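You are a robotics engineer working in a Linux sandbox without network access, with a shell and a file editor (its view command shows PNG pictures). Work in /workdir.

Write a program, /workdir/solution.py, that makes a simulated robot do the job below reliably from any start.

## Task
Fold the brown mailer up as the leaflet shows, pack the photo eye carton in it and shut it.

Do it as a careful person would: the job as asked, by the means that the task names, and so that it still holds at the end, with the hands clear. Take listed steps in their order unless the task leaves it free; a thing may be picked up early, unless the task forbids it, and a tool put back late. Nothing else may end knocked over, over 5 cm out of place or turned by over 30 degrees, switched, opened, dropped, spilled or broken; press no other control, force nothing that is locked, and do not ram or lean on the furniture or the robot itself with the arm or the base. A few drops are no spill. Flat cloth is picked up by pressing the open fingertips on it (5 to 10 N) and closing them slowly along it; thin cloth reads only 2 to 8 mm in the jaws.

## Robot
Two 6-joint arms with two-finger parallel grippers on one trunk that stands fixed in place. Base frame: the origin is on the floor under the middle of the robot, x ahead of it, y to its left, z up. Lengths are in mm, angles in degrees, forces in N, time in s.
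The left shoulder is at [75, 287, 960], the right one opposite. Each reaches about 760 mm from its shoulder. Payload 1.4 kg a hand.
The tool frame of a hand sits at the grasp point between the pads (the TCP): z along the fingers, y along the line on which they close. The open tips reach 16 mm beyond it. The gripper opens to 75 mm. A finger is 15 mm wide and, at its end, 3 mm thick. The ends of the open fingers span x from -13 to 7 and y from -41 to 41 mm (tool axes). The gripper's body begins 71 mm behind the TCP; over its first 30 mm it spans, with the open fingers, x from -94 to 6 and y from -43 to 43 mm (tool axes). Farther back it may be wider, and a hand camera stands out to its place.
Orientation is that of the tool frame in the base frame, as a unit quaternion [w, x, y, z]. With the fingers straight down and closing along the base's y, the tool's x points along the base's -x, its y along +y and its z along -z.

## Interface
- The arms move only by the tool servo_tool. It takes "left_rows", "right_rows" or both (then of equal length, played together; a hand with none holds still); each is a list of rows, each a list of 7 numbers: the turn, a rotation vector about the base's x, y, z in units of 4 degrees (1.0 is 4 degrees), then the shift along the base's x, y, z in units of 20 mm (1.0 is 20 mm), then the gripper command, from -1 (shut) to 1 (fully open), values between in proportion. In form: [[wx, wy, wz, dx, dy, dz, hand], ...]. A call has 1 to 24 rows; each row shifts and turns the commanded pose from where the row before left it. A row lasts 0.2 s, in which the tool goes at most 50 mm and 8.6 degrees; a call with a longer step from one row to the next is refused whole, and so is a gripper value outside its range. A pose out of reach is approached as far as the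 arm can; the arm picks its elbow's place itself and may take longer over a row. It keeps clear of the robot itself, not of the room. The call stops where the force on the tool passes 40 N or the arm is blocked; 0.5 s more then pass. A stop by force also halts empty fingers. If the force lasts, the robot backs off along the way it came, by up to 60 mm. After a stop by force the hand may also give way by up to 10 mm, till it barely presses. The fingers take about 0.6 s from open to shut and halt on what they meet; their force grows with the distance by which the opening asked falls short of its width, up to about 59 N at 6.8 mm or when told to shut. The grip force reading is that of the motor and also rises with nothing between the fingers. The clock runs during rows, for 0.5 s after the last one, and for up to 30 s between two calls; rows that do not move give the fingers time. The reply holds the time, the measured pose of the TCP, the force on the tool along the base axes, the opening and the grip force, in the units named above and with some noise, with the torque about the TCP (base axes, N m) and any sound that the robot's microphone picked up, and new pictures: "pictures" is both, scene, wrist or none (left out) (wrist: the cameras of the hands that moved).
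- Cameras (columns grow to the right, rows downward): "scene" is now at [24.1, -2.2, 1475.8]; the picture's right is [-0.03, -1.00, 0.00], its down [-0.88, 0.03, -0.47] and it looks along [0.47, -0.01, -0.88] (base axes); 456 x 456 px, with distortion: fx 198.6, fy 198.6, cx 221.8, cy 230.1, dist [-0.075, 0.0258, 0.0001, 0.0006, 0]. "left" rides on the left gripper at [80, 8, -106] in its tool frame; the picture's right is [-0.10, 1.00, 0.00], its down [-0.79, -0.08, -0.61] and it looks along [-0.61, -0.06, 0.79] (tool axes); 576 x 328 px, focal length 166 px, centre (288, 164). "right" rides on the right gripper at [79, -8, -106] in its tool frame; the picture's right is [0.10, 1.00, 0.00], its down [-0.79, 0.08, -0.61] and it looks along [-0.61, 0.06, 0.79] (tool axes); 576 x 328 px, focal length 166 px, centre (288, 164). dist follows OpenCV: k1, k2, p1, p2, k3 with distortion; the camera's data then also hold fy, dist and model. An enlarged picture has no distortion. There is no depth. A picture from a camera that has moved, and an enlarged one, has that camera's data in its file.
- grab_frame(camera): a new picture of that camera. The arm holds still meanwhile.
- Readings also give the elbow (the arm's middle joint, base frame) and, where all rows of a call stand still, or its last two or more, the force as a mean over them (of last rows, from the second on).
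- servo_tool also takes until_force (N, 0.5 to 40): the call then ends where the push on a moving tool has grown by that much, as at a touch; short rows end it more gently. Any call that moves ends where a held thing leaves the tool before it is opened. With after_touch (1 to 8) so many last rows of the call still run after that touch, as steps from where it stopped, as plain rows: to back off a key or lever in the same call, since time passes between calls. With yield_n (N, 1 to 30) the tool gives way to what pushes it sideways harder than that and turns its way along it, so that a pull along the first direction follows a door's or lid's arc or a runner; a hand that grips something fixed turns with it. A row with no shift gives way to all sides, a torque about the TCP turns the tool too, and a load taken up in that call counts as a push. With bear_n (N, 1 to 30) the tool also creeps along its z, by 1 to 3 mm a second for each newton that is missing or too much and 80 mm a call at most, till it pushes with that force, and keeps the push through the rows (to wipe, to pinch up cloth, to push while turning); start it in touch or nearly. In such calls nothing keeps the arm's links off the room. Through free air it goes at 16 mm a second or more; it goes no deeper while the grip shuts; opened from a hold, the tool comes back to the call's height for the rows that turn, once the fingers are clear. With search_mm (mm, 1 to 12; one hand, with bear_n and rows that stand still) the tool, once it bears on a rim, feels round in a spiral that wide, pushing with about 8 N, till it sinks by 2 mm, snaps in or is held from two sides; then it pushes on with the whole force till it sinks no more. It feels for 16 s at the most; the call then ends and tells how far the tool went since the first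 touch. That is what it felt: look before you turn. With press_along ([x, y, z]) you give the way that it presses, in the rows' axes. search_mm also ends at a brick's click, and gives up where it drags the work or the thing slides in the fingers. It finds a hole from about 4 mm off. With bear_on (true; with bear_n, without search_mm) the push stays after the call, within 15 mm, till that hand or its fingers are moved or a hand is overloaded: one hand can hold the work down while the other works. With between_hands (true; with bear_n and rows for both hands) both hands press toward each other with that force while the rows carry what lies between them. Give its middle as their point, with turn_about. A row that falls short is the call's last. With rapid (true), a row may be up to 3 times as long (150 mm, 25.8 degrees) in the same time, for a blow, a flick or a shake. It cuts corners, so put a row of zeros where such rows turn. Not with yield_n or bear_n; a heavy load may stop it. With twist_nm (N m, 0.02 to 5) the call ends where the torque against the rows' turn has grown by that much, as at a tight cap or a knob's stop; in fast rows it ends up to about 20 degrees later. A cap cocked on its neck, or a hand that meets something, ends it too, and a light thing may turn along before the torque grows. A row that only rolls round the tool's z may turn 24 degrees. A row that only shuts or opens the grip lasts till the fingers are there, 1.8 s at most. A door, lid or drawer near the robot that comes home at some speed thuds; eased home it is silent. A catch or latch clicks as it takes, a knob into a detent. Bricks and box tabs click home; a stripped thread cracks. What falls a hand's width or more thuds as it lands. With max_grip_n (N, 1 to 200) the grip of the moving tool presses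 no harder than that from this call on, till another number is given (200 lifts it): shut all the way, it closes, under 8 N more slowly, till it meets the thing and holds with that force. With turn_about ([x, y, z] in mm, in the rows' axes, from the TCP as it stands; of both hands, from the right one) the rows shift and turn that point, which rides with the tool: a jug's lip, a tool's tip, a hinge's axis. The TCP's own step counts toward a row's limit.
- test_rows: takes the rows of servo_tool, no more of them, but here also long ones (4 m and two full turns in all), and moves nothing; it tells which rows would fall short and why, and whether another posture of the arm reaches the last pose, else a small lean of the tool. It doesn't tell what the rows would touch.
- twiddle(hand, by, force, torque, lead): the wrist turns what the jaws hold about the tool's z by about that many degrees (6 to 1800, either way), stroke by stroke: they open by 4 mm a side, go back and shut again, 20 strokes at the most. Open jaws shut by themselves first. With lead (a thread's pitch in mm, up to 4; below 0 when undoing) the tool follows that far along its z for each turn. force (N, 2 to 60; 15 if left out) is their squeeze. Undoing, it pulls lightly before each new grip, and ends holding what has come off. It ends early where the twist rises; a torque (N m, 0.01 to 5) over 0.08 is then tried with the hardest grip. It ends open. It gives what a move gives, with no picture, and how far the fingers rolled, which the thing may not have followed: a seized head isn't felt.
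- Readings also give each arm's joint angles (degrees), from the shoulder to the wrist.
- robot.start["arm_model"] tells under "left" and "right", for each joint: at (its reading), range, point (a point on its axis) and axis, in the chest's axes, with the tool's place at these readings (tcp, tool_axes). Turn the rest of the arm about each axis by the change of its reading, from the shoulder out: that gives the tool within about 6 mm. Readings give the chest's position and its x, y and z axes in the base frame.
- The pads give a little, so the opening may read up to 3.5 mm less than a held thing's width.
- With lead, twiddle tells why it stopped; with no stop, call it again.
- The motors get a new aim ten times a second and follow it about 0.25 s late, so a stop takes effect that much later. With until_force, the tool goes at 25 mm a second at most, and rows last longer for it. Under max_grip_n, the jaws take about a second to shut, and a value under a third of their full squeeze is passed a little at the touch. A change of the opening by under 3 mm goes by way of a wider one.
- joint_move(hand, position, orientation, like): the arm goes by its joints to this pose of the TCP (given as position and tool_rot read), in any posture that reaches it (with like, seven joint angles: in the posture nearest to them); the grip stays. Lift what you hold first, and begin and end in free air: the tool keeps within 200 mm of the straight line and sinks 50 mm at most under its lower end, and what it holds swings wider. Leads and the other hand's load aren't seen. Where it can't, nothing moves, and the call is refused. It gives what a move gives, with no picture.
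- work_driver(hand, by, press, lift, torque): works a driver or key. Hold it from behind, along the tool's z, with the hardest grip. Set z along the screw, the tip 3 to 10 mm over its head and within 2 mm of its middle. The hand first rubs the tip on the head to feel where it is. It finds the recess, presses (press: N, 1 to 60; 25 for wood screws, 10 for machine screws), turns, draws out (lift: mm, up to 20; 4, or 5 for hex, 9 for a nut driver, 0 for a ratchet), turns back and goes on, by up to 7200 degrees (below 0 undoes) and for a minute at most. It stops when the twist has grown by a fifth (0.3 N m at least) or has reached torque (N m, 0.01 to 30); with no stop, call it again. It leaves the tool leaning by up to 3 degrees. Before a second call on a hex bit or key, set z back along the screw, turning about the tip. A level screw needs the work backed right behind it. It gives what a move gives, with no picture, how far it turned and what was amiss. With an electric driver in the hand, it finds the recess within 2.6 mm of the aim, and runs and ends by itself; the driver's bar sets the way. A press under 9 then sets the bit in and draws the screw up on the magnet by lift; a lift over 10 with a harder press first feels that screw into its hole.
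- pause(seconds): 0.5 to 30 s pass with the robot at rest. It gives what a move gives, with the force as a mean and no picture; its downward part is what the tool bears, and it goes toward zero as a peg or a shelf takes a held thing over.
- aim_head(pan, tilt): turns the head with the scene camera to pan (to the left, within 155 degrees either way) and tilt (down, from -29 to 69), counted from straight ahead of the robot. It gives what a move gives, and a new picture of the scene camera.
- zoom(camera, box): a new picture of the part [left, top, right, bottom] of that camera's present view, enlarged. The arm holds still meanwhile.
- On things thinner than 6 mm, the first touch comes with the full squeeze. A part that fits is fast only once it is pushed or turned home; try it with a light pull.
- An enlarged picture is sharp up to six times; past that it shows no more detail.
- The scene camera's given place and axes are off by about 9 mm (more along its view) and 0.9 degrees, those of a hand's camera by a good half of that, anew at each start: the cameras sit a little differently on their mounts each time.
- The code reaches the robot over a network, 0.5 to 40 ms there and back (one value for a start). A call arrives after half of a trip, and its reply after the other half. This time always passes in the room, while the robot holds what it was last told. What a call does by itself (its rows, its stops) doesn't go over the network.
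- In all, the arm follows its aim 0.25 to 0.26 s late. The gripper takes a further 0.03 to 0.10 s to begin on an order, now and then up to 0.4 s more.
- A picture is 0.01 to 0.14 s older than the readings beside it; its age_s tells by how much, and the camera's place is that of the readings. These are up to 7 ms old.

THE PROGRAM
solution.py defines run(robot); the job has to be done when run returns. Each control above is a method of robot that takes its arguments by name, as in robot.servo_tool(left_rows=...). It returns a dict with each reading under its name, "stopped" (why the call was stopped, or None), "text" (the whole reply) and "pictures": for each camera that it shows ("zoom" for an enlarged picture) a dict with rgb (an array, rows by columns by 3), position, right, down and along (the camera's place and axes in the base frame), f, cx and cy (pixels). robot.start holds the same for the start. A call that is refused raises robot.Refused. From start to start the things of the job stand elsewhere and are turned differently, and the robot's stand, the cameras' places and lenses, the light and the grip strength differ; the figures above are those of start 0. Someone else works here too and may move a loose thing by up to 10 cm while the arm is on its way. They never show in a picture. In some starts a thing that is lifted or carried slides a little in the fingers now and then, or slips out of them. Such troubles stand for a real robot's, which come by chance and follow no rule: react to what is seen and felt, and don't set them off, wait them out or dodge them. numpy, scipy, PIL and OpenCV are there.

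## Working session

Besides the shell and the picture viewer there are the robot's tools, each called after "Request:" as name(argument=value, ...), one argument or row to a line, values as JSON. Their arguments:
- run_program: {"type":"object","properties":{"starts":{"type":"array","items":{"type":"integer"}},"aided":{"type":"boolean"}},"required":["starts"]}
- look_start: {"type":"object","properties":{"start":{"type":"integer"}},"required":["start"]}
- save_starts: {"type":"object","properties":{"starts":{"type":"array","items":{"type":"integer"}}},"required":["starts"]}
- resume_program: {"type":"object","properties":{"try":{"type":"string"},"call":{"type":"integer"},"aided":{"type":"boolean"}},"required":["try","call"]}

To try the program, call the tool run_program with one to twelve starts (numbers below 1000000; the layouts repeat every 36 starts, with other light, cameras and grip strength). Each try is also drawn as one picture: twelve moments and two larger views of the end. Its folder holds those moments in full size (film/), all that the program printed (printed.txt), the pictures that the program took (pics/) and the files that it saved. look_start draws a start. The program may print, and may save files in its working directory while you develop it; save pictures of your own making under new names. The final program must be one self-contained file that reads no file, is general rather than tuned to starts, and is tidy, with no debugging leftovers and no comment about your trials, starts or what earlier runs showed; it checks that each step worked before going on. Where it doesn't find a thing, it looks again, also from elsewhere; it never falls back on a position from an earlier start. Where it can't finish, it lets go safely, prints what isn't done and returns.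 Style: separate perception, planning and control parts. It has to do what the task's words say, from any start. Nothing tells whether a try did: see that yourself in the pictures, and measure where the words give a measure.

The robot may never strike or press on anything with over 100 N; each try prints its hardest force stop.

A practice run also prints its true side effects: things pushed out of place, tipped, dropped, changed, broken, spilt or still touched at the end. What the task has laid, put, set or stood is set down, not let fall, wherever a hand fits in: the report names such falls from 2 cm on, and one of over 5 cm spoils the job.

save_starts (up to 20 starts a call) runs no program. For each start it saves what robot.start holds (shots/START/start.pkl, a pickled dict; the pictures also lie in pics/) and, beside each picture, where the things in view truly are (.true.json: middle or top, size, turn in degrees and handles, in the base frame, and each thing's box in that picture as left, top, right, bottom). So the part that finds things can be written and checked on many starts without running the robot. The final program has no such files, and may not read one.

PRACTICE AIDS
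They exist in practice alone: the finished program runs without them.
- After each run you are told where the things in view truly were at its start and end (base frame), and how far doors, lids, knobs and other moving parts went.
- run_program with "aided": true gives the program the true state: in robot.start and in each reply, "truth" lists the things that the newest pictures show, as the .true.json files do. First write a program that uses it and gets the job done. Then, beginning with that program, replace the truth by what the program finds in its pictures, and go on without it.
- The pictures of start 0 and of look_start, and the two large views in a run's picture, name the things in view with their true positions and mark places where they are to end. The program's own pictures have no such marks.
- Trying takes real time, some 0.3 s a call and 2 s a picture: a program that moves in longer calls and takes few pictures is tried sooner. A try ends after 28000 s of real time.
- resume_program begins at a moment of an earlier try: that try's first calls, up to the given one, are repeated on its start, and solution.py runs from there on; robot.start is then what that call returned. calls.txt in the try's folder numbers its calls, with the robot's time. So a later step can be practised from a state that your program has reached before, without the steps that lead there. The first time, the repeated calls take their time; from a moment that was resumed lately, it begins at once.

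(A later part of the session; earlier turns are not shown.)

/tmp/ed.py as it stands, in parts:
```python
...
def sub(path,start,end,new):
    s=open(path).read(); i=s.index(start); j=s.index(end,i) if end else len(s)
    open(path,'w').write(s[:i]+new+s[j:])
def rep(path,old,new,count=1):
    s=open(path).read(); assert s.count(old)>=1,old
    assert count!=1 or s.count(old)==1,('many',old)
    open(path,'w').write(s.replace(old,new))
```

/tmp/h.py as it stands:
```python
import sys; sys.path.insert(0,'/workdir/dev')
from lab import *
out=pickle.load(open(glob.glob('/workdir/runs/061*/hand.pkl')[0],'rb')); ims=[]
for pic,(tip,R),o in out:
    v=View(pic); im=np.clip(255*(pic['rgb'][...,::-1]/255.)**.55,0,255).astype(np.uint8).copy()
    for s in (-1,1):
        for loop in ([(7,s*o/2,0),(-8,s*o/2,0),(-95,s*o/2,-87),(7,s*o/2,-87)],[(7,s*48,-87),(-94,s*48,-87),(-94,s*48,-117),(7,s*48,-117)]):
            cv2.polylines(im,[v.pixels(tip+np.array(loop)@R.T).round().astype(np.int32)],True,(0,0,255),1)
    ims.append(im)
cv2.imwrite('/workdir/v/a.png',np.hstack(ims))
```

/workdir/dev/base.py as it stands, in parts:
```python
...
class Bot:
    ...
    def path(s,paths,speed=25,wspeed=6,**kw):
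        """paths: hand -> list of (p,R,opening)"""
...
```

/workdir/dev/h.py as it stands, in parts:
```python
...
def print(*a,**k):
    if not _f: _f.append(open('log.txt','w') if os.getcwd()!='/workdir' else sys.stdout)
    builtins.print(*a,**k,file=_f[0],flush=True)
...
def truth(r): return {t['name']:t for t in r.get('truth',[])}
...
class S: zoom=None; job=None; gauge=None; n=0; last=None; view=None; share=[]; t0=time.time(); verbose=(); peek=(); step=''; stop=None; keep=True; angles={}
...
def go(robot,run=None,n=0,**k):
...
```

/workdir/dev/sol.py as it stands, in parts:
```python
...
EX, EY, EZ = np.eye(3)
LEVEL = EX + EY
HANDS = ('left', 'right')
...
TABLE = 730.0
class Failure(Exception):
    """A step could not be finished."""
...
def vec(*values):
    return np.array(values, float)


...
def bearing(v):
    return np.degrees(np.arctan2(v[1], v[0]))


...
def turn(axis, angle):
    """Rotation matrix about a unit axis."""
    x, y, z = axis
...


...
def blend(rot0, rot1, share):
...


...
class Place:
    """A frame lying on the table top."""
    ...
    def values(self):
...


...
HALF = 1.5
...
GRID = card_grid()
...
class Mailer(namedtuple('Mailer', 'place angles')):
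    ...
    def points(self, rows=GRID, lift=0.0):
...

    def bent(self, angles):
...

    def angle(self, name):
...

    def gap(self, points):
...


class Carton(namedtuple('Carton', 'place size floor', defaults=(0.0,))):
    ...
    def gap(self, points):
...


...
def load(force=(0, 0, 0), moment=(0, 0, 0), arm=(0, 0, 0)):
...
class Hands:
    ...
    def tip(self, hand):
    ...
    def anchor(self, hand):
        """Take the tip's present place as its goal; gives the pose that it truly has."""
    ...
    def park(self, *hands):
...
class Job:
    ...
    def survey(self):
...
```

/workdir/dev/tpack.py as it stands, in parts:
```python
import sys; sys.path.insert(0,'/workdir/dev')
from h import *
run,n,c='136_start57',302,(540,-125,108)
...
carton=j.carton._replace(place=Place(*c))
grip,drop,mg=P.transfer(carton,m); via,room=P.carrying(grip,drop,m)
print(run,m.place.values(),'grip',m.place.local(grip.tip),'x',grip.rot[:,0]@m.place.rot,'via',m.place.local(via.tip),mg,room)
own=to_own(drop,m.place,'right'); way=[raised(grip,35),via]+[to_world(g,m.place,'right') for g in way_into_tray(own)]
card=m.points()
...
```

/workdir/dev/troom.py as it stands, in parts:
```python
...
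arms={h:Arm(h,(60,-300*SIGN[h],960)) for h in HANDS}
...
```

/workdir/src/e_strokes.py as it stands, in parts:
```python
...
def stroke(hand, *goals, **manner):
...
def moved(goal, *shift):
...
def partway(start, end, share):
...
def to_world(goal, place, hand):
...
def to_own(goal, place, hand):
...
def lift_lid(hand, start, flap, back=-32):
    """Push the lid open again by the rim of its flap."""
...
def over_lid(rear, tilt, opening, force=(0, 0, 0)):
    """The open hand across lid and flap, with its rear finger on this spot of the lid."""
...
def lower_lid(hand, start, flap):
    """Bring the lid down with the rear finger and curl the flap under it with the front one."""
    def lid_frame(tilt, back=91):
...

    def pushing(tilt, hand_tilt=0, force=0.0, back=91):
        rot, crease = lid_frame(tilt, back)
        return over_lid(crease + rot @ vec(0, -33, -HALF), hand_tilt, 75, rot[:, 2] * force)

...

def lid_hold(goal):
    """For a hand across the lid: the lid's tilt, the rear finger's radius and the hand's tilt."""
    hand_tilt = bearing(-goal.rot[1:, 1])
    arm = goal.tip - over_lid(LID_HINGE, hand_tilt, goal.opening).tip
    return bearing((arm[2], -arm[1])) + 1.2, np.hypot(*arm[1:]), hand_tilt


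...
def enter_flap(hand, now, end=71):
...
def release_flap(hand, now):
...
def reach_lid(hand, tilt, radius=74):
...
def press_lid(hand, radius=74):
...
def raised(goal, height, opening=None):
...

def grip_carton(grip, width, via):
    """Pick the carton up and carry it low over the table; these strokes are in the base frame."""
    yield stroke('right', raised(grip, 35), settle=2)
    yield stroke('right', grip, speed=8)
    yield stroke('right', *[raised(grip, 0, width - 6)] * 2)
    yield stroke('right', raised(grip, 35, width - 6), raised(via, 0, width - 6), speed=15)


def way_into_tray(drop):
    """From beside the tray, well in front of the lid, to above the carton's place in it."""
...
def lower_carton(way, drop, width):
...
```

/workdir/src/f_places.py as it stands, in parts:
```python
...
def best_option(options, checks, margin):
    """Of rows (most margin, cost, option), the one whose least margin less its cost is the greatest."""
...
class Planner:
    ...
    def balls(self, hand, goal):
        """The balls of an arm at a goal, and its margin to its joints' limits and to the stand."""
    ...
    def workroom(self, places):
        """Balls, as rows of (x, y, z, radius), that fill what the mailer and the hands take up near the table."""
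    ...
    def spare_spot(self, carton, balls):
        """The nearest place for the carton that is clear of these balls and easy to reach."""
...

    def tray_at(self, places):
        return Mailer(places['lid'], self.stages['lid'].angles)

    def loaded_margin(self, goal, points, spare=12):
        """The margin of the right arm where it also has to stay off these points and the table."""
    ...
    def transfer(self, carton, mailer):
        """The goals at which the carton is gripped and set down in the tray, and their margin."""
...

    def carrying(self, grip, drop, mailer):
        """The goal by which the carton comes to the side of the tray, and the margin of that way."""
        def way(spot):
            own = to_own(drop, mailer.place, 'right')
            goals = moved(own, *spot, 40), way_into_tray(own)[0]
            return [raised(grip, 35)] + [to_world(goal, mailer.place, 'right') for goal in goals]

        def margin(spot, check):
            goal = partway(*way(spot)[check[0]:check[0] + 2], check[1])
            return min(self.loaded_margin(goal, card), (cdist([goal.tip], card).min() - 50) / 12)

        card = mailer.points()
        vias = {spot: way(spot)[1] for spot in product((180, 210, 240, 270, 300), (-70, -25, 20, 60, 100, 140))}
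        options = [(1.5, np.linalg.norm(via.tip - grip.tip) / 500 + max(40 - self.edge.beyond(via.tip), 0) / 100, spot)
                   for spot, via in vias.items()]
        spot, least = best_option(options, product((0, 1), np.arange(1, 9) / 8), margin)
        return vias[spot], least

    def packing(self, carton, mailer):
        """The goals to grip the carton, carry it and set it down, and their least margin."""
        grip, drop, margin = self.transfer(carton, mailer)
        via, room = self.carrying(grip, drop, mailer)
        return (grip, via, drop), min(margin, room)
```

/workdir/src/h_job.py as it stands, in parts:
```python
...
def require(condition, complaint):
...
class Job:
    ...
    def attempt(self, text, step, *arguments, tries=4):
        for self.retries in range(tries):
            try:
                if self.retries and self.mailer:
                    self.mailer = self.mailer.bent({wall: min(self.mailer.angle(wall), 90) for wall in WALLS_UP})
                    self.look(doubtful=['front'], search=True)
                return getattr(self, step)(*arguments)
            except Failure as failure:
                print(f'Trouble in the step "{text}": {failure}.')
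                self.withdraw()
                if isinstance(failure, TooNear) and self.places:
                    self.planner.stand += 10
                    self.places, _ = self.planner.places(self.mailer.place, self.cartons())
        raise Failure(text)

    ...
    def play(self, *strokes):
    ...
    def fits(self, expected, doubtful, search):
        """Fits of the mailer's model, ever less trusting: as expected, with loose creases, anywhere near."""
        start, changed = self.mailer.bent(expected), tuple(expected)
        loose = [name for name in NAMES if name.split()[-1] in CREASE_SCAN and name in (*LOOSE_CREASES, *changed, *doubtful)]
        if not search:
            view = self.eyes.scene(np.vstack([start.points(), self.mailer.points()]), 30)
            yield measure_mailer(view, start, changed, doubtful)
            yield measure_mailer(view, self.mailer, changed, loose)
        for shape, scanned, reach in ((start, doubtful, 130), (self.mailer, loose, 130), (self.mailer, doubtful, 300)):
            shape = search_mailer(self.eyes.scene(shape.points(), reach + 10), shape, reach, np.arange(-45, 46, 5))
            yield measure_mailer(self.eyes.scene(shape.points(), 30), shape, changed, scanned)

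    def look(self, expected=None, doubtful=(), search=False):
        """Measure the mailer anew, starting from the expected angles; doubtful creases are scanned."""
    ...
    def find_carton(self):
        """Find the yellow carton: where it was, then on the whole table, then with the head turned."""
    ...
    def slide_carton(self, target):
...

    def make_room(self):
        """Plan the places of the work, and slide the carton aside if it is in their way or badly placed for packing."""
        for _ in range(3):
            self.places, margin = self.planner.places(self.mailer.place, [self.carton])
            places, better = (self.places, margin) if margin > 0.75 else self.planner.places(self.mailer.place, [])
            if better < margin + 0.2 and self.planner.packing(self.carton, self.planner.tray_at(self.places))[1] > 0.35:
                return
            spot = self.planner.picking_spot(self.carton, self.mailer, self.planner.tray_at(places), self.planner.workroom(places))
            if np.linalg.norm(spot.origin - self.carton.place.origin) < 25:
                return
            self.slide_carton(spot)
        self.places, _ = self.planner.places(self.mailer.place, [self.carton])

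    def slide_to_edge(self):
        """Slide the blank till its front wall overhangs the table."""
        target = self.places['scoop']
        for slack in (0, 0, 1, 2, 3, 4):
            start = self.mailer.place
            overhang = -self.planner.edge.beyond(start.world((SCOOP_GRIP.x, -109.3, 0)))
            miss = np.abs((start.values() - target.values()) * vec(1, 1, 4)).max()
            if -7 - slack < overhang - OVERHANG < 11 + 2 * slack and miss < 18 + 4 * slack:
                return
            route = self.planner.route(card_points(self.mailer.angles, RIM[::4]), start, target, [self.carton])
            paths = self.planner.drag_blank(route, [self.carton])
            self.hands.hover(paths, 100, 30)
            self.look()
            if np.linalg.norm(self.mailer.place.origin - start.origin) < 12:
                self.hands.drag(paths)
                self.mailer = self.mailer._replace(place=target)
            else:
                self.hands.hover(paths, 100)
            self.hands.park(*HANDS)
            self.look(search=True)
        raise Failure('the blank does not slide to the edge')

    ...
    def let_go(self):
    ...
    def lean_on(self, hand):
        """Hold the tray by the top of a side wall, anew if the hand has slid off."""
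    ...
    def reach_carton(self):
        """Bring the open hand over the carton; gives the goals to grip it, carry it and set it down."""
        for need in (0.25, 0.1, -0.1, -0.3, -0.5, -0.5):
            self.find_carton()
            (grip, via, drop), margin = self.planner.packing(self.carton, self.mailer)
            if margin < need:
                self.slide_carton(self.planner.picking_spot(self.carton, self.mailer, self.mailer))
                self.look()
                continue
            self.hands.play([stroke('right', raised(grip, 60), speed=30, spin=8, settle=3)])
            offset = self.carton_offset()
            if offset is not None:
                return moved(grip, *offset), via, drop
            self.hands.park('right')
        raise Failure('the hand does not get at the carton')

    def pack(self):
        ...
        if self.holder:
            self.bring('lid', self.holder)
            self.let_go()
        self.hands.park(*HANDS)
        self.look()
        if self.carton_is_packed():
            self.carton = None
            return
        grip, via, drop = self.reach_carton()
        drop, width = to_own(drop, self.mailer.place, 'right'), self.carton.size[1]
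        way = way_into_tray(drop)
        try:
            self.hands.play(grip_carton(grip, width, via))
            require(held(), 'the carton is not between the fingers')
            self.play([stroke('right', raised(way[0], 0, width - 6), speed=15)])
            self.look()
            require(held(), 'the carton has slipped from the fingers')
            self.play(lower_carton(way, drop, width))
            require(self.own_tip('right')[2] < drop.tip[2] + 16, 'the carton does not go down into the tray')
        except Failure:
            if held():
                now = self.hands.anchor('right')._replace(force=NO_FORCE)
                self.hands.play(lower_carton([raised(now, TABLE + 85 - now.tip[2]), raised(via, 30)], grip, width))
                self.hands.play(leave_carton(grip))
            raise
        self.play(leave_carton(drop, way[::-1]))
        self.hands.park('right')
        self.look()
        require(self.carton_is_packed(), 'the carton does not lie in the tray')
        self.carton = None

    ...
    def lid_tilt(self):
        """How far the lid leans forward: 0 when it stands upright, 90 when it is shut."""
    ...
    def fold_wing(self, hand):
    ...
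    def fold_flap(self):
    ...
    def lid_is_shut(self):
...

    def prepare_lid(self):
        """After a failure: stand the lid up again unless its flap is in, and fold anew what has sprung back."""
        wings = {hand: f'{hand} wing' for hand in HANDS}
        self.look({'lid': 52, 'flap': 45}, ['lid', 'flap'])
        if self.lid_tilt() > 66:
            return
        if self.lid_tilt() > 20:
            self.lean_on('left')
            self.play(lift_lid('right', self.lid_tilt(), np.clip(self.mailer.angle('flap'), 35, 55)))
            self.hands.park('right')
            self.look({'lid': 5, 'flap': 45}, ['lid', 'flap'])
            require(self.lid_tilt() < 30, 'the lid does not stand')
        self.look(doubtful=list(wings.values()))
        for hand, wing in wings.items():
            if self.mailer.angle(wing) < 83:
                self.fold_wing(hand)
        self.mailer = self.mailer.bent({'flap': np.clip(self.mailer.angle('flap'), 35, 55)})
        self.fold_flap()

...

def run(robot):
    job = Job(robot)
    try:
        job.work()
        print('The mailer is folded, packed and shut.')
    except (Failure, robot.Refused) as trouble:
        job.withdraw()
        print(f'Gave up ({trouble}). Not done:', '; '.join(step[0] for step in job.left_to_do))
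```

```bash
cd /workdir && grep -n "def spare_spot" -A22 fallback_v2.py | cut -c1-160; grep -n "def pressing" -A10 fallback_v2.py | cut -c1-160; grep -h "carton find_carton\|carton carton_offset" runs/136_start43/log.txt runs/136_start82/log.txt runs/136_start56/log.txt| cut -c1-100; cat dev/ed.py
```

```text
1571:    def spare_spot(self, carton, mailer, workroom=(), reach=560, clear=20):
1572-        """The nearest place for the carton that is clear of the mailer and of the work, and easy to reach."""
1573-        def merit(place):
1574-            trial = carton._replace(place=place)
1575-            corners = trial.corners()
1576-            room = min((trial.gap(balls[:, :3]) - balls[:, 3]).min() + 15, self.room(corners).min(),
1577-                       1.5 * self.edge.beyond(corners).min() - 15)
1578-            beyond = np.linalg.norm((place.origin - shoulder) * LEVEL) - reach
1579-            return (20 * min(room - 30, 0) - np.linalg.norm(place.origin - carton.place.origin) - 3 * max(beyond, 0)
1580-                    - 0.3 * abs(wrap(outward - place.yaw, 180)))
1581-
1582-        balls = np.array([*workroom, *[(*point, clear) for point in mailer.points(GRID[::7])]])
1583-        shoulder = self.arms['right'].shoulder
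1584-        outward = bearing(carton.place.origin - shoulder)
1585-        yaws = carton.place.yaw + np.clip(wrap(outward - carton.place.yaw, 180), -50, 50) * vec(1, 0.5, 0)
1586-        return max((Place(*(carton.place.origin[:2] + shift), yaw)
1587-                    for shift in product(range(-200, 201, 20), repeat=2) for yaw in yaws), key=merit)
1588-
1589-    def loaded_margin(self, goal, points):
1590-        """The margin of the right arm where it also has to stay off these points and the table."""
1591-        centres, radii, _ = self.balls('right', goal)
1592-        gaps = np.minimum(cdist(centres, points).min(1), centres[:, 2] - TABLE + 8) - radii
1593-        elbow = self.arms['right'].readings(goal.tip, goal.rot)[0][2]
1516:    def pressing(self, hand, route, spot, opening, cartons=(), force=7):
1517-        """The goals of a hand that presses on a spot of a sliding thing, and their margin."""
1518-        def goal(lean, index):
1519-            outward = turn(EZ, lean[1]) @ unit((tips[index] - self.arms[hand].shoulder) * LEVEL)
1520-            rot = axes(outward * sin(lean[0]) - EZ * cos(lean[0]), -outward)
1521-            way = unit(tips[min(index + 1, len(tips) - 1)] - tips[max(index - 1, 0)])
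1522-            return Goal(tips[index] + 7 * sin(lean[0]) * EZ, rot, opening, load(force * (0.65 * way - EZ)))
1523-
1524-        def margin(lean, check):
1525-            return self.margin(hand, moved(goal(lean, check[0]), 0, 0, check[1]), cartons=cartons)
1526-
#5 carton find_carton [563. -53.  93.] 26 1.9 err[-1.7  7.4]14 z13 tilt0
#6 carton find_carton [571. -52. 260.] 26 0.5 err[ 1.1 -0.1]1 z13 tilt0
#53 carton carton_offset [571. -52. 260.] 26 -0.1 err[ 1.1 -0.1]1 z13 tilt0
#61 carton find_carton [618. -95.  73.] 26 0.9 err[ 0.8 -0.6]0 z13 tilt0
#312 carton find_carton [618. -95.  73.] 26 -0.3 err[ 0.8 -0.6]0 z13 tilt0
#318 carton carton_offset [620. -90.  74.] 26 0.4 err[ 6.8 -0.8]1 z13 tilt0
#5 carton find_carton [ 521. -153.   28.] 26 1.5 err[3.6 0.7]1 z13 tilt0
#6 carton find_carton [ 524. -151.  208.] 26 0.6 err[ 0.4 -0.1]0 z13 tilt0
#53 carton carton_offset [ 528. -151.   28.] 26 0.4 err[-3.   1.9]1 z13 tilt0
#61 carton find_carton [ 610. -260.   14.] 26 0.8 err[ 0.5 -0.8]-0 z13 tilt0
#311 carton find_carton [ 610. -260.   14.] 26 -0.5 err[ 0.5 -0.8]-0 z13 tilt0
#314 carton carton_offset [ 618. -257.   15.] 26 1.1 err[-8.6 -1.6]1 z13 tilt0
#5 carton find_carton [ 700. -123.  259.] 26 3.8 err[-4.2  3.9]0 z13 tilt0
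#6 carton find_carton [ 703. -120.   79.] 26 0.6 err[-0.7  1.2]0 z13 tilt0
#53 carton carton_offset [ 688. -120.   75.] 26 0.5 err[-4.1 15.7]-4 z13 tilt0
#56 carton find_carton [ 702. -120.  259.] 26 0.8 err[-1.1  1.7]0 z13 tilt0
#59 carton carton_offset [ 671. -138.  251.] 26 1.9 err[-24.6  28.9]-7 z13 tilt0
#62 carton find_carton [ 702. -120.   79.] 26 0.8 err[-1.2  1.7]0 z13 tilt0
#65 carton carton_offset [ 702. -120.   79.] 26 -0.6 err[-1.2  1.7]0 z13 tilt0
#73 carton find_carton [ 631. -166.   76.] 26 1.5 err[-1.3  1.1]0 z13 tilt0
#373 carton find_carton [ 631. -166.   76.] 26 -0.4 err[-1.3  1.1]0 z13 tilt0
#376 carton carton_offset [ 631. -166.   76.] 26 -0.5 err[-1.3  1.1]0 z13 tilt0
#384 carton find_carton [552. -59. 269.] 26 2.0 err[-0.8  1.1]-0 z13 tilt0
#386 carton find_carton [552. -59. 269.] 26 -0.3 err[-0.8  1.1]-0 z13 tilt0
#388 carton carton_offset [552. -59. 269.] 26 2.2 err[-0.8  1.1]-0 z13 tilt0
import re
def sub(path,start,end,new):
    s=open(path).read(); i=s.index(start); j=s.index(end,i) if end else len(s)
    open(path,'w').write(s[:i]+new+s[j:])
def rep(path,old,new,count=1):
    s=open(path).read(); assert s.count(old)>=1,old
    assert count!=1 or s.count(old)==1,('many',old)
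    open(path,'w').write(s.replace(old,new))
```

```bash
cd /workdir && cat > /tmp/e.py <<'EOF'
import sys; sys.path.insert(0,'/workdir/dev')
from ed import *
f='/workdir/src/f_places.py'
sub(f,'    def spare_spot(','    def tray_at(','''    def spare_spot(self, carton, balls, reach):
        """The nearest place for the carton that is clear of these balls and within this reach."""
        def slid(shift):
            origin = carton.place.origin + (*shift, 0)
            turned = bearing(origin - shoulder) - bearing(carton.place.origin - shoulder)
            return Place(*origin[:2], carton.place.yaw + turned)

        def merit(place):
            trial = carton._replace(place=place)
            corners = trial.corners()
            room = min((trial.gap(balls[:, :3]) - balls[:, 3]).min() + 15, self.room(corners).min(),
                       1.5 * self.edge.beyond(corners).min() - 15)
            beyond = np.linalg.norm((place.origin - shoulder) * LEVEL) - reach
            return 20 * min(room - 30, 0) - np.linalg.norm(place.origin - carton.place.origin) - 3 * max(beyond, 0)

        shoulder = self.arms['right'].shoulder
        return max(map(slid, product(range(-200, 201, 20), repeat=2)), key=merit)

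    def picking_spot(self, carton, mailer, tray, workroom=()):
        """The nearest spare spot from which the carton can well be put into the tray."""
        spots, best = [], (None, -np.inf)
        for clear, reach in (60, 500), (80, 475), (100, 500), (120, 475), (150, 500), (60, 440):
            around = [(*point, radius) for card, radius in ((mailer, 20), (tray, clear)) for point in card.points(GRID[::7])]
            spot = self.spare_spot(carton, np.array([*workroom, *around]), reach)
            if best[1] < 0.45 and tuple(spot.values()) not in spots:
                spots.append(tuple(spot.values()))
                best = max(best, (spot, self.packing(carton._replace(place=spot), tray)[1]), key=lambda row: row[1])
        return best[0]

''')
sub(f,'    def carrying(',None,'''    def carrying(self, grip, drop, mailer):
        """The goals by which the carton comes to the side of the tray, and the margin of that way."""
        def way(x, y, turned):
            own = to_own(drop, mailer.place, 'right')
            via, beside = (to_world(goal, mailer.place, 'right') for goal in (moved(own, x, y, 40), way_into_tray(own)[0]))
            return raised(grip, 35), via._replace(rot=blend(grip.rot, via.rot, turned)), via, beside

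        def margin(goals, check):
            goal = partway(*goals[check[0]:check[0] + 2], check[1])
            return min(self.loaded_margin(goal, card), (cdist([goal.tip], card).min() - 50) / 12)

        card = mailer.points()
        ways = [way(*row) for row in product(range(180, 301, 30), (-70, -25, 20, 60, 100, 140), (1, 0.2))]
        options = [(1.0, np.linalg.norm(goals[1].tip - grip.tip) / 500 + max(40 - self.edge.beyond(goals[1].tip), 0) / 100, goals)
                   for goals in ways]
        goals, least = best_option(options, product((0, 2, 1), np.arange(1, 9) / 8), margin)
        return goals[1:3], least

    def packing(self, carton, mailer):
        """The goals to grip the carton, carry it and set it down, and their least margin."""
        grip, drop, margin = self.transfer(carton, mailer)
        vias, room = self.carrying(grip, drop, mailer)
        return (grip, vias, drop), min(margin, room)
''')
f='/workdir/src/e_strokes.py'
rep(f,'def grip_carton(grip, width, via):','def grip_carton(grip, width, vias):')
rep(f,"raised(grip, 35, width - 6), raised(via, 0, width - 6), speed=15)","*[raised(goal, 0, width - 6) for goal in (raised(grip, 35), *vias)], speed=15)")
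sub(f,'    def pushing(tilt, hand_tilt=0','def lid_hold(','''    def pushing(tilt, hand_tilt=0, force=0.0, opening=75, back=91):
        rot, crease = lid_frame(tilt, back)
        return over_lid(crease + rot @ vec(0, -25, -HALF), hand_tilt, opening, rot[:, 2] * force)

    def curling(tilt, angle, rear, radius, inward):
        rot, crease = lid_frame(tilt)
        rear = crease + rot @ vec(0, -rear, -HALF)
        span = rear - crease - rot @ turn(EX, angle) @ vec(0, radius, -HALF)
        return over_lid(rear, bearing(span[1:]), np.linalg.norm(span), (0, inward, -0.8))

    first = pushing(max(start, 0), back=85)
    yield stroke(hand, moved(first, 0, 10, 50), moved(first, 0, 8, 0), settle=1.5)
    for row in (10, 0, 0.3), (20, 0, 0.5), (35, 0, 0.8), (47, -4, 1), (57, -9, 1), (57, -9, 1, 60):
        if row[0] > start:
            yield stroke(hand, pushing(*row), track=7 if row[0] < 40 else 5)
    rows = (57, min(flap, 70), 26, 37, 0), (57, 75, 30, 36, 0.3), (57, 92, 33, 35, 0.8), (57, 110, 36, 35, 1), (58, 123, 36, 35, 1)
    yield stroke(hand, *[curling(*row) for row in rows], track=4)


''')
f='/workdir/src/h_job.py'
rep(f,'''                    self.look(doubtful=['front'], search=True)
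''','''                    self.look(doubtful=['front'] if self.mailer.angle('left outer') < 80 else [], search=True)
''')
rep(f,'''        for shape, scanned, reach in ((start, doubtful, 130), (self.mailer, loose, 130), (self.mailer, doubtful, 300)):
''','''        guesses = [(start, doubtful, 130), (self.mailer, loose, 130), (self.mailer, doubtful, 300)]
        if self.mailer.angle('flap') > 20:
            guesses[1:1] = [(self.mailer.bent({'lid': angle, 'flap': 50}), ['lid'], 130) for angle in (52, 3)]
        for shape, scanned, reach in guesses:
''')
sub(f,'    def make_room(','    def slide_to_edge(','''    def improve_carton(self, tray, workroom=()):
        """Slide the carton to a better spot; tells whether there was one."""
        spot = self.planner.picking_spot(self.carton, self.mailer, tray, workroom)
        if np.linalg.norm(spot.origin - self.carton.place.origin) < 25:
            return False
        self.slide_carton(spot)
        return True

    def make_room(self):
        """Plan the places of the work, and slide the carton aside if it is in their way or badly placed for packing."""
        planner = self.planner
        for _ in range(4):
            self.places, margin = planner.places(self.mailer.place, [self.carton])
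            places, better = (self.places, margin) if margin > 0.75 else planner.places(self.mailer.place, [])
            if better < margin + 0.2 and planner.packing(self.carton, planner.tray_at(self.places))[1] > 0.35:
                return
            if not self.improve_carton(planner.tray_at(places), planner.workroom(places)):
                return
        self.places, _ = planner.places(self.mailer.place, [self.carton])

''')
sub(f,'        for need in (0.25','            self.hands.play([stroke(\'right\', raised(grip, 60)','''        for need in (0.25, 0.1, -0.1, -0.5, -np.inf, -np.inf):
            self.find_carton()
            (grip, vias, drop), margin = self.planner.packing(self.carton, self.mailer)
            if margin < need and self.improve_carton(self.mailer):
                self.look()
                continue
''')
rep(f,'return moved(grip, *offset), via, drop','return moved(grip, *offset), vias, drop')
rep(f,'grip, via, drop = self.reach_carton()','grip, vias, drop = self.reach_carton()')
rep(f,'grip_carton(grip, width, via)','grip_carton(grip, width, vias)')
rep(f,"                self.hands.play(lower_carton([raised(now, TABLE + 85 - now.tip[2]), raised(via, 30)], grip, width))\n",
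"                back = [raised(now, TABLE + 85 - now.tip[2]), *[raised(via, 30) for via in vias[::-1]]]\n                self.hands.play(lower_carton(back, grip, width))\n")
sub(f,'    def prepare_lid(','def run(robot)','''    def reopen_lid(self):
        """After a failure: stand the lid up again and fold anew what has sprung back; it stays down if its flap is in."""
        wings = {hand: f'{hand} wing' for hand in HANDS}
        self.look({'lid': 52, 'flap': 48}, ['lid'])
        if 20 < self.lid_tilt() < 66:
            self.lean_on('left')
            self.play(lift_lid('right', self.lid_tilt(), 48))
            self.hands.park('right')
            self.look({'lid': 0, 'flap': 48}, ['lid'])
        if self.lid_tilt() < 30:
            self.look(doubtful=list(wings.values()))
            for hand, wing in wings.items():
                if self.mailer.angle(wing) < 83:
                    self.fold_wing(hand)
            self.mailer = self.mailer.bent({'flap': 48})
            self.fold_flap()

    def shut_lid(self):
        def now():
            return to_own(self.hands.anchor('right'), self.mailer.place, 'right')

        if self.retries:
            if self.lid_is_shut():
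                return
            self.reopen_lid()
        self.lean_on('left')
        if self.lid_tilt() < 30:
            self.play(lower_lid('right', self.lid_tilt(), self.mailer.angle('flap')))
            self.play(enter_flap('right', now()))
            across = now()
            self.play(release_flap('right', across), press_lid('right', lid_hold(across)[1]))
        else:
            self.play(reach_lid('right', max(self.lid_tilt(), 60)), press_lid('right'))
        self.hands.park('right')
        self.let_go()
        require(self.lid_is_shut(), 'the lid does not stay shut')


''')
EOF
python3 /tmp/e.py && python3 build.py && sed -i 's/via,room=P.carrying/vias,room=P.carrying/; s/m.place.local(via.tip)/m.place.local(vias[0].tip)/; s/raised(grip,35),via\]/raised(grip,35),*vias]/' dev/tpack.py && python3 dev/tpack.py | head -14
export OMP_NUM_THREADS=1 OPENBLAS_NUM_THREADS=1
cat >> dev/troom.py <<'EOF'
    M=P.tray_at(pl); mg=P.packing(y,M)[1]
    if mg<0.25:
        tg=P.picking_spot(y,M,M); print('    then',tg.values(),round(P.packing(y._replace(place=tg),M)[1],2),flush=True)
EOF
(timeout 270 python3 dev/troom.py 0 1 3 4 5 > /tmp/a.txt 2>&1 &) ; timeout 270 python3 dev/troom.py 7 6 13 15 > /tmp/b.txt 2>&1; sleep 5; cat /tmp/a.txt /tmp/b.txt
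```

```text
2428 lines
transfer 0.8 back [ 0.  -0.2  1. ] x [ 1. -0. -0.]
136_start57 [387.4  47.  -89. ] grip [174.6 149.6   8. ] x [-1.  -0.3  0. ] via [312.  101.3  55.6] 0.8 0.5803658397758795
   [209. 138.  46.] q [12. 59. 60. 60. 90. 78.] lim28 m2.3 ball21 hand15 load0.6
   [243. 125.  49.] q [ 9. 55. 66. 58. 90. 66.] lim30 m2.5 ball31 hand31 load1.6
   [278. 113.  52.] q [ 5. 52. 72. 55. 91. 55.] lim33 m2.7 ball66 hand45 load2.7
   [312. 101.  56.] q [ 2. 49. 76. 53. 91. 43.] lim35 m2.9 ball109 hand93 load2.9
   [312. 101.  56.] q [ 5. 49. 75. 52. 93. 14.] lim36 m3.0 ball143 hand107 load3.0
   [312. 101.  56.] q [  9.  47.  80.  47.  94. -15.] lim41 m3.4 ball128 hand108 load3.4
   [312. 101.  56.] q [ 11.  42.  89.  41.  93. -46.] lim47 m3.9 ball93 hand55 load3.9
   [312. 101.  56.] q [ 12.  37.  99.  35.  91. -78.] lim40 m3.4 ball90 hand60 load3.4
   [278.  70.  63.] q [ 17.  32. 105.  34.  92. -72.] lim46 m3.8 ball61 hand45 load3.8
   [244.  39.  71.] q [ 24.  28. 109.  33.  92. -65.] lim53 m4.4 ball28 hand26 load1.3
   [211.   8.  78.] q [ 31.  25. 112.  34.  93. -58.] lim54 m4.5 ball23 hand17 load0.9
   [177. -24.  86.] q [ 39.  23. 113.  36.  94. -51.] lim52 m4.3 ball49 hand41 load3.1
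0 c[ 556. -113.   79.] m0.70/1.15 pk0.33 ->[ 576. -253.   63.] e29 press2.0 room4 m1.15/1.15 pk0.47 lid [362.  65. -83.] 54s
1 c[ 647. -161.   32.] m0.76/0.76 pk0.35 stay lid [374. 118. -88.] 18s
3 c[ 604. -201.   88.] m1.06/1.06 pk-2.06 ->[ 584. -261.   82.] e70 press2.0 room17 m1.06/1.06 pk0.21 stay lid [386.  61. -88.] 40s
    then [ 564. -261.   82.] 0.63
4 c[ 656. -115.   37.] m0.82/0.82 pk0.23 ->[ 636. -155.   34.] e57 press1.6 room56 m0.82/0.82 pk0.36 lid [386. 100. -90.] 33s
7 c[562. -64.  78.] m0.67/1.15 pk0.21 ->[ 602. -204.   63.] e38 press2.0 room9 m1.15/1.15 pk0.19 stay lid [362.  82. -84.] 47s
    then [ 542. -144.   71.] 0.63
6 c[645. -66.  63.] m0.34/0.34 pk0.08 ->[ 645. -126.   58.] e52 press1.2 room53 m0.34/0.34 pk0.34 stay lid [362. 154. -88.] 63s
13 c[547. -69.  51.] m-0.39/0.92 pk0.47 ->[ 647. -189.   36.] e41 press2.0 room62 m0.92/0.92 pk0.19 stay lid [386.  96. -90.] 38s
    then [527. -69.  52.] 0.47
15 c[ 676. -108.   36.] m0.78/0.78 pk0.01 ->[ 636. -148.   34.] e52 press0.4 room48 m0.78/0.78 pk0.47 lid [374. 116. -89.] 30s
Traceback (most recent call last):
  File "/workdir/dev/tpack.py", line 19, in <module>
    print('  ',m.place.local(g.tip).round(),'q',q.round(),f'lim{lim:.0f} m{mm:.1f} ball{(cdist(c_,card).min(1)-r_).min():.0f} hand{hand_gap(g,card).min():.0f} load{P.loaded_margin(g,card):.1f}')
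    ~~~~~^^^^^^^^^^^^^^^^^^^^^^^^^^^^^^^^^^^^^^^^^^^^^^^^^^^^^^^^^^^^^^^^^^^^^^^^^^^^^^^^^^^^^^^^^^^^^^^^^^^^^^^^^^^^^^^^^^^^^^^^^^^^^^^^^^^^^^^^^^^^^^^^^^^^^^^^^^^^^^^^^^^^^^^^^^^^^^^^^^^^^^^^^
  File "/workdir/dev/h.py", line 10, in print
    builtins.print(*a,**k,file=_f[0],flush=True)
    ~~~~~~~~~~~~~~^^^^^^^^^^^^^^^^^^^^^^^^^^^^^^
BrokenPipeError: [Errno 32] Broken pipe
Exception ignored on flushing sys.stdout:
BrokenPipeError: [Errno 32] Broken pipe
```

```bash
cd /workdir && for s in 56 129; do echo "--- $s"; sed -n '/== .* lock_side_r/,/== .* pack/p' runs/136_start$s/log.txt | cut -c1-130 | tail -n +14 | head -42; done; for s in 43 54 55 57 58 82; do echo "--- $s"; sed -n '/== .* lock_side_r/,/== .* pack/p' runs/136_start$s/log.txt | cut -c1-110 | tail -9 | head -7; done; grep -n "def against_holder" -A12 src/e_strokes.py
```

```text
--- 56
 #347 r [ 69.7 -10.3  75.2] e [8.9 5.7 3.7] 1d o0.0 g38 f10 
 #348 r [ 74.8 -10.8  58.5] e [-2.2 -0.8  0.5] 0d o56.1 g0 f4 
 #349 r [74.8 -9.3 32.9] e [-1.7 -3.3  4.9] 1d o41.2 g0 f9 
 #350 r [78.4 -7.  22.5] e [-3.1 -1.   2.5] 0d o33.4 g3 f10 
 #351 r [88.5 -5.6 26.1] e [-2.   0.4  0.6] 1d o9.3 g25 f2 
 #352 r [88.6 -7.8  5.9] e [-3.9 -1.8 -6.1] 2d o11.8 g1 f2 
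 #353 r [92.2 -8.4 11.6] e [ 5.2 -2.4 -9.4] 2d o26.2 g0 f5 
 #354 r [88.7 -6.3 14.7] e [-1.8 -0.3  0.1] 1d o9.5 g23 f6 
 #355 r [89.7 -8.2  5.9] e [-2.8 -2.2  0.9] 1d o12.0 g0 f4 
 #356 r [91.8 -8.4 12.1] e [ 4.8 -2.4 -8.9] 1d o25.6 g0 f4 
 #357 r [87.9 -6.7 16.7] e [-2.6 -0.7  1.6] 1d o9.4 g26 f5 
   #358 ! heard: click, click stopped in row 9 (right hand): the force on the tool passed its limit at 40 N (the readings are from
   stop l [ 50.5 -55.3  21.9] F [-0.4 -0.3  2.4] q [  0.  22. 137.  19.  55. -86.] in follow
   stop r [91.4 -7.   5.9] F [-1.8  0.4  2.9] q [ 52.  68.  50.  58. 105.  47.] in follow
Trouble in the step "lock the side wall on the right": stopped in row 9 (right hand): the force on the tool passed its limit at 40
#368 look attempt -0.03 0.89 err[-1.5  0.7]-0.2 mv[-1.  2.]1 F87/87
#369 look side_stands 0.93 err[-1.4  1. ]-0.2 mv[ 1. -1.]0 B88/88 RF89/? RB90/? Ro89/?
#370 look side_stands 0.94 err[-1.4  1. ]-0.2 mv[ 1. -1.]0 B88/88 RF89/? RB90/? Ro89/?
== #370 pack t894
--- 129
 #300 r [ 75.3 -16.1  69.4] e [14.4 -0.1 -2.1] 3d o0.4 g38 f8 
 #301 r [ 75.1 -14.5  55.7] e [-1.9 -4.5 -2.3] 1d o56.0 g0 f6 
 #302 r [ 74.7 -10.7  27.2] e [-1.8 -4.7 -0.8] 1d o40.8 g1 f7 
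 #303 r [ 79.3 -10.   22.6] e [-2.2 -4.   2.6] 1d o35.7 g5 f6 
 #304 r [88.5 -7.6 21.6] e [-2.  -1.6 -4. ] 1d o9.9 g10 f3 
   #305 ! heard: click, click stopped in row 10 (right hand): the force on the tool passed its limit at 40 N (the readings are fro
   stop l [ 56.3 -57.8  21.9] F [-0.1  0.5  1.8] q [  4.  27. 128.  28.  53. -92.] in follow
   stop r [ 96.8 -10.7   6.1] F [-0.3 -1.   2.7] q [ 51.  56.  74.  46. 106.  62.] in follow
Trouble in the step "lock the side wall on the right": stopped in row 10 (right hand): the force on the tool passed its limit at 4
#315 look attempt -0.05 0.91 err[-0.5  0.7]0.1 mv[-4. -1.]-1 F87/88
#316 look side_stands 0.95 err[-0.4  0.9]0.1 mv[ 0. -1.]-0 B88/88 RF90/? RB90/? Ro89/?
#317 look side_stands 0.95 err[-0.4  0.9]0.1 mv[ 0. -1.]-0 B88/88 RF90/? RB90/? Ro89/?
== #317 pack t760
--- 43
 #296 r [ 74.7 -12.1  28.7] e [-1.8 -6.1  0.7] 0d o38.5 g1 f7 
 #297 r [ 78.7 -10.8  24.8] e [-2.8 -4.8  4.8] 1d o32.1 g2 f9 
 #298 r [87.3 -9.5 27.9] e [-3.2 -3.5  0.1] 1d o9.7 g17 f2 
   #299 ! heard: click, click
 #299 r [ 89.8 -12.8   7. ] e [-2.7 -6.8 -6.9] 1d o12.4 g0 f4 
 #300 r [ 93.6 -11.5  12.9] e [ 6.6 -5.5 -8.1] 1d o26.6 g0 f2 
 #301 r [203.2 -10.1 123.7] e [ 3.2 -0.1 -1.3] 2d o35.5 g0 f5 
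--- 54
 #280 r [ 75.8 -11.6  31.5] e [-0.7 -5.6  3.5] 2d o41.7 g0 f7 
 #281 r [ 80.5 -10.7  25.2] e [-1.  -4.7  5.2] 1d o36.0 g1 f8 
 #282 r [88.7 -8.4 28. ] e [-1.8 -2.4 -0.2] 1d o9.3 g19 f2 
   #283 ! heard: click, click
 #283 r [ 90.6 -10.4   6.2] e [-1.9 -4.4 -7.8] 1d o12.6 g0 f5 
 #284 r [ 92.5 -10.1  13.7] e [ 5.5 -4.1 -7.3] 2d o26.0 g0 f3 
 #285 r [204.   -7.3 124.2] e [ 4.   2.7 -0.8] 1d o34.9 g0 f4 
--- 55
 #295 r [ 74.2 -12.5  31.5] e [-2.3 -6.5  3.5] 1d o41.0 g0 f9 
 #296 r [ 78.1 -11.1  23.7] e [-3.4 -5.1  3.7] 1d o36.2 g1 f9 
 #297 r [87.3 -7.5 25. ] e [-3.2 -1.5 -1.7] 1d o9.5 g22 f2 
   #298 ! heard: click, click
 #298 r [ 89.8 -10.4   4.5] e [-2.7 -4.4 -6.5] 1d o12.0 g1 f6 
 #299 r [89.4 -9.6 14.1] e [ 2.4 -3.6 -6.9] 1d o25.8 g0 f3 
 #300 r [203.8  -8.5 120.5] e [ 3.8  1.5 -4.5] 2d o35.2 g0 f6 
--- 57
 #296 r [ 75.1 -13.7  30.3] e [-1.4 -7.7  2.3] 1d o40.9 g1 f8 
 #297 r [ 80.8 -10.4  24.7] e [-0.7 -4.4  4.7] 1d o35.0 g6 f8 
 #298 r [89.4 -8.9 28.4] e [-1.1 -2.9  0.7] 1d o9.5 g18 f3 
   #299 ! heard: click, click
 #299 r [ 91.1 -11.2   6.6] e [-1.4 -5.2 -7.8] 1d o11.9 g1 f1 
 #300 r [ 95.2 -10.9  10.3] e [  8.2  -4.9 -10.7] 1d o25.2 g0 f2 
 #301 r [205.9 -10.2 123.8] e [ 5.9 -0.2 -1.2] 2d o35.3 g0 f4 
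--- 58
 #292 r [74.6 -9.5 28.7] e [-1.9 -3.5  0.7] 1d o41.0 g1 f9 
 #293 r [79.7 -8.1 24.1] e [-1.8 -2.1  4.1] 1d o32.2 g1 f10 
 #294 r [89.5 -6.4 27. ] e [-1.  -0.4 -0.1] 1d o9.6 g17 f2 
   #295 ! heard: click, click
 #295 r [ 90.1 -11.    6.5] e [-2.4 -5.  -6.5] 1d o12.2 g0 f5 
 #296 r [91.1 -8.6 15.9] e [ 4.1 -2.6 -5.1] 1d o26.4 g0 f2 
 #297 r [205.3  -7.6 123.4] e [ 5.3  2.4 -1.6] 2d o35.2 g0 f5 
--- 82
 #292 r [ 79.6 -11.7  26.3] e [ 3.1 -5.7 -1.7] 1d o31.9 g2 f10 
 #294 r [ 79.9 -10.1  23.9] e [-1.6 -4.1  3.9] 1d o32.4 g2 f9 
 #295 r [88.1 -8.2 28.2] e [-2.4 -2.2  1.3] 1d o9.6 g11 f2 
   #296 ! heard: click, click
 #296 r [ 90.6 -13.3   5.3] e [-1.9 -7.3 -8.9] 2d o11.8 g0 f4 
 #297 r [ 91.3 -11.   13. ] e [ 4.3 -5.  -8. ] 1d o26.0 g0 f3 
 #298 r [204.1  -9.  122.5] e [ 4.1  1.  -2.5] 2d o34.8 g0 f4 
201:def against_holder(grip, rows, hand='left', speed=10):
202-    """A hand goes through goals while the other, on the front wall, takes up their push."""
203-    holds = []
204-    for goal, angle in rows:
205-        hold, push = front_grip(grip, angle, 6), mirror(goal)
206-        holds.append(hold._replace(force=hold.force - load(push.force[:3] * LEVEL, arm=(push.tip - hold.tip) * LEVEL)))
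207-    return Stroke({hand: [goal for goal, _ in rows], OTHER[hand]: holds}, speed=speed)
208-
209-
210-def push_back_over(grip, start):
211-    """Reach under the lid and push the back wall up and over the floor."""
212-    def under(angle, depth, toward_y, force=0.5):
213-        tip = 74, 46 + 154 * cos(angle), HALF + 154 * sin(angle) - depth
```

```bash
cd /workdir && cat > solution.py <<'EOF'
import sys; sys.path.insert(0,'/workdir/dev')
from h import *
import sol
def run(robot):
    m=truth(robot.start)['brown mailer']['centre']
    k=int(m[0]+m[1])%6
    _low=sol.lower_lid
    def low(hand,start,flap):
        L=list(_low(hand,start,flap))
        if S.job.retries==0 and S.step=='shut_lid' and k<2:
            print('SABOTAGE',k)
            if k==0: L[-1]=L[-1]._replace(paths={hand:L[-1].paths[hand][:2]})
            else:
                yield from L[:5]
                raise Failure('sabotage')
        yield from L
    sol.lower_lid=low
    go(robot,tries=4,peek=('shut_lid',),fine=True,only=('lid','flap','B','F','Lw','Rw'))
EOF
python3 - <<'EOF'
import re,glob
for d in sorted(glob.glob('/workdir/runs/13[456]_start*')):
    print(d.split('/')[-1],end=' ')
print()
import pickle
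D=pickle.load(open('/workdir/data/survey.pkl','rb')) if 0 else None
EOF
grep -n "def chain\|chain" src/a_geom.py | head -3
```

```text
134_start18 134_start19 134_start20 134_start21 134_start22 134_start23 134_start24 134_start25 135_start129 135_start20 135_start21 135_start24 135_start54 135_start55 135_start56 135_start57 135_start58 135_start82 135_start93 136_start129 136_start43 136_start54 136_start55 136_start56 136_start57 136_start58 136_start82 
8:from itertools import chain, product
```

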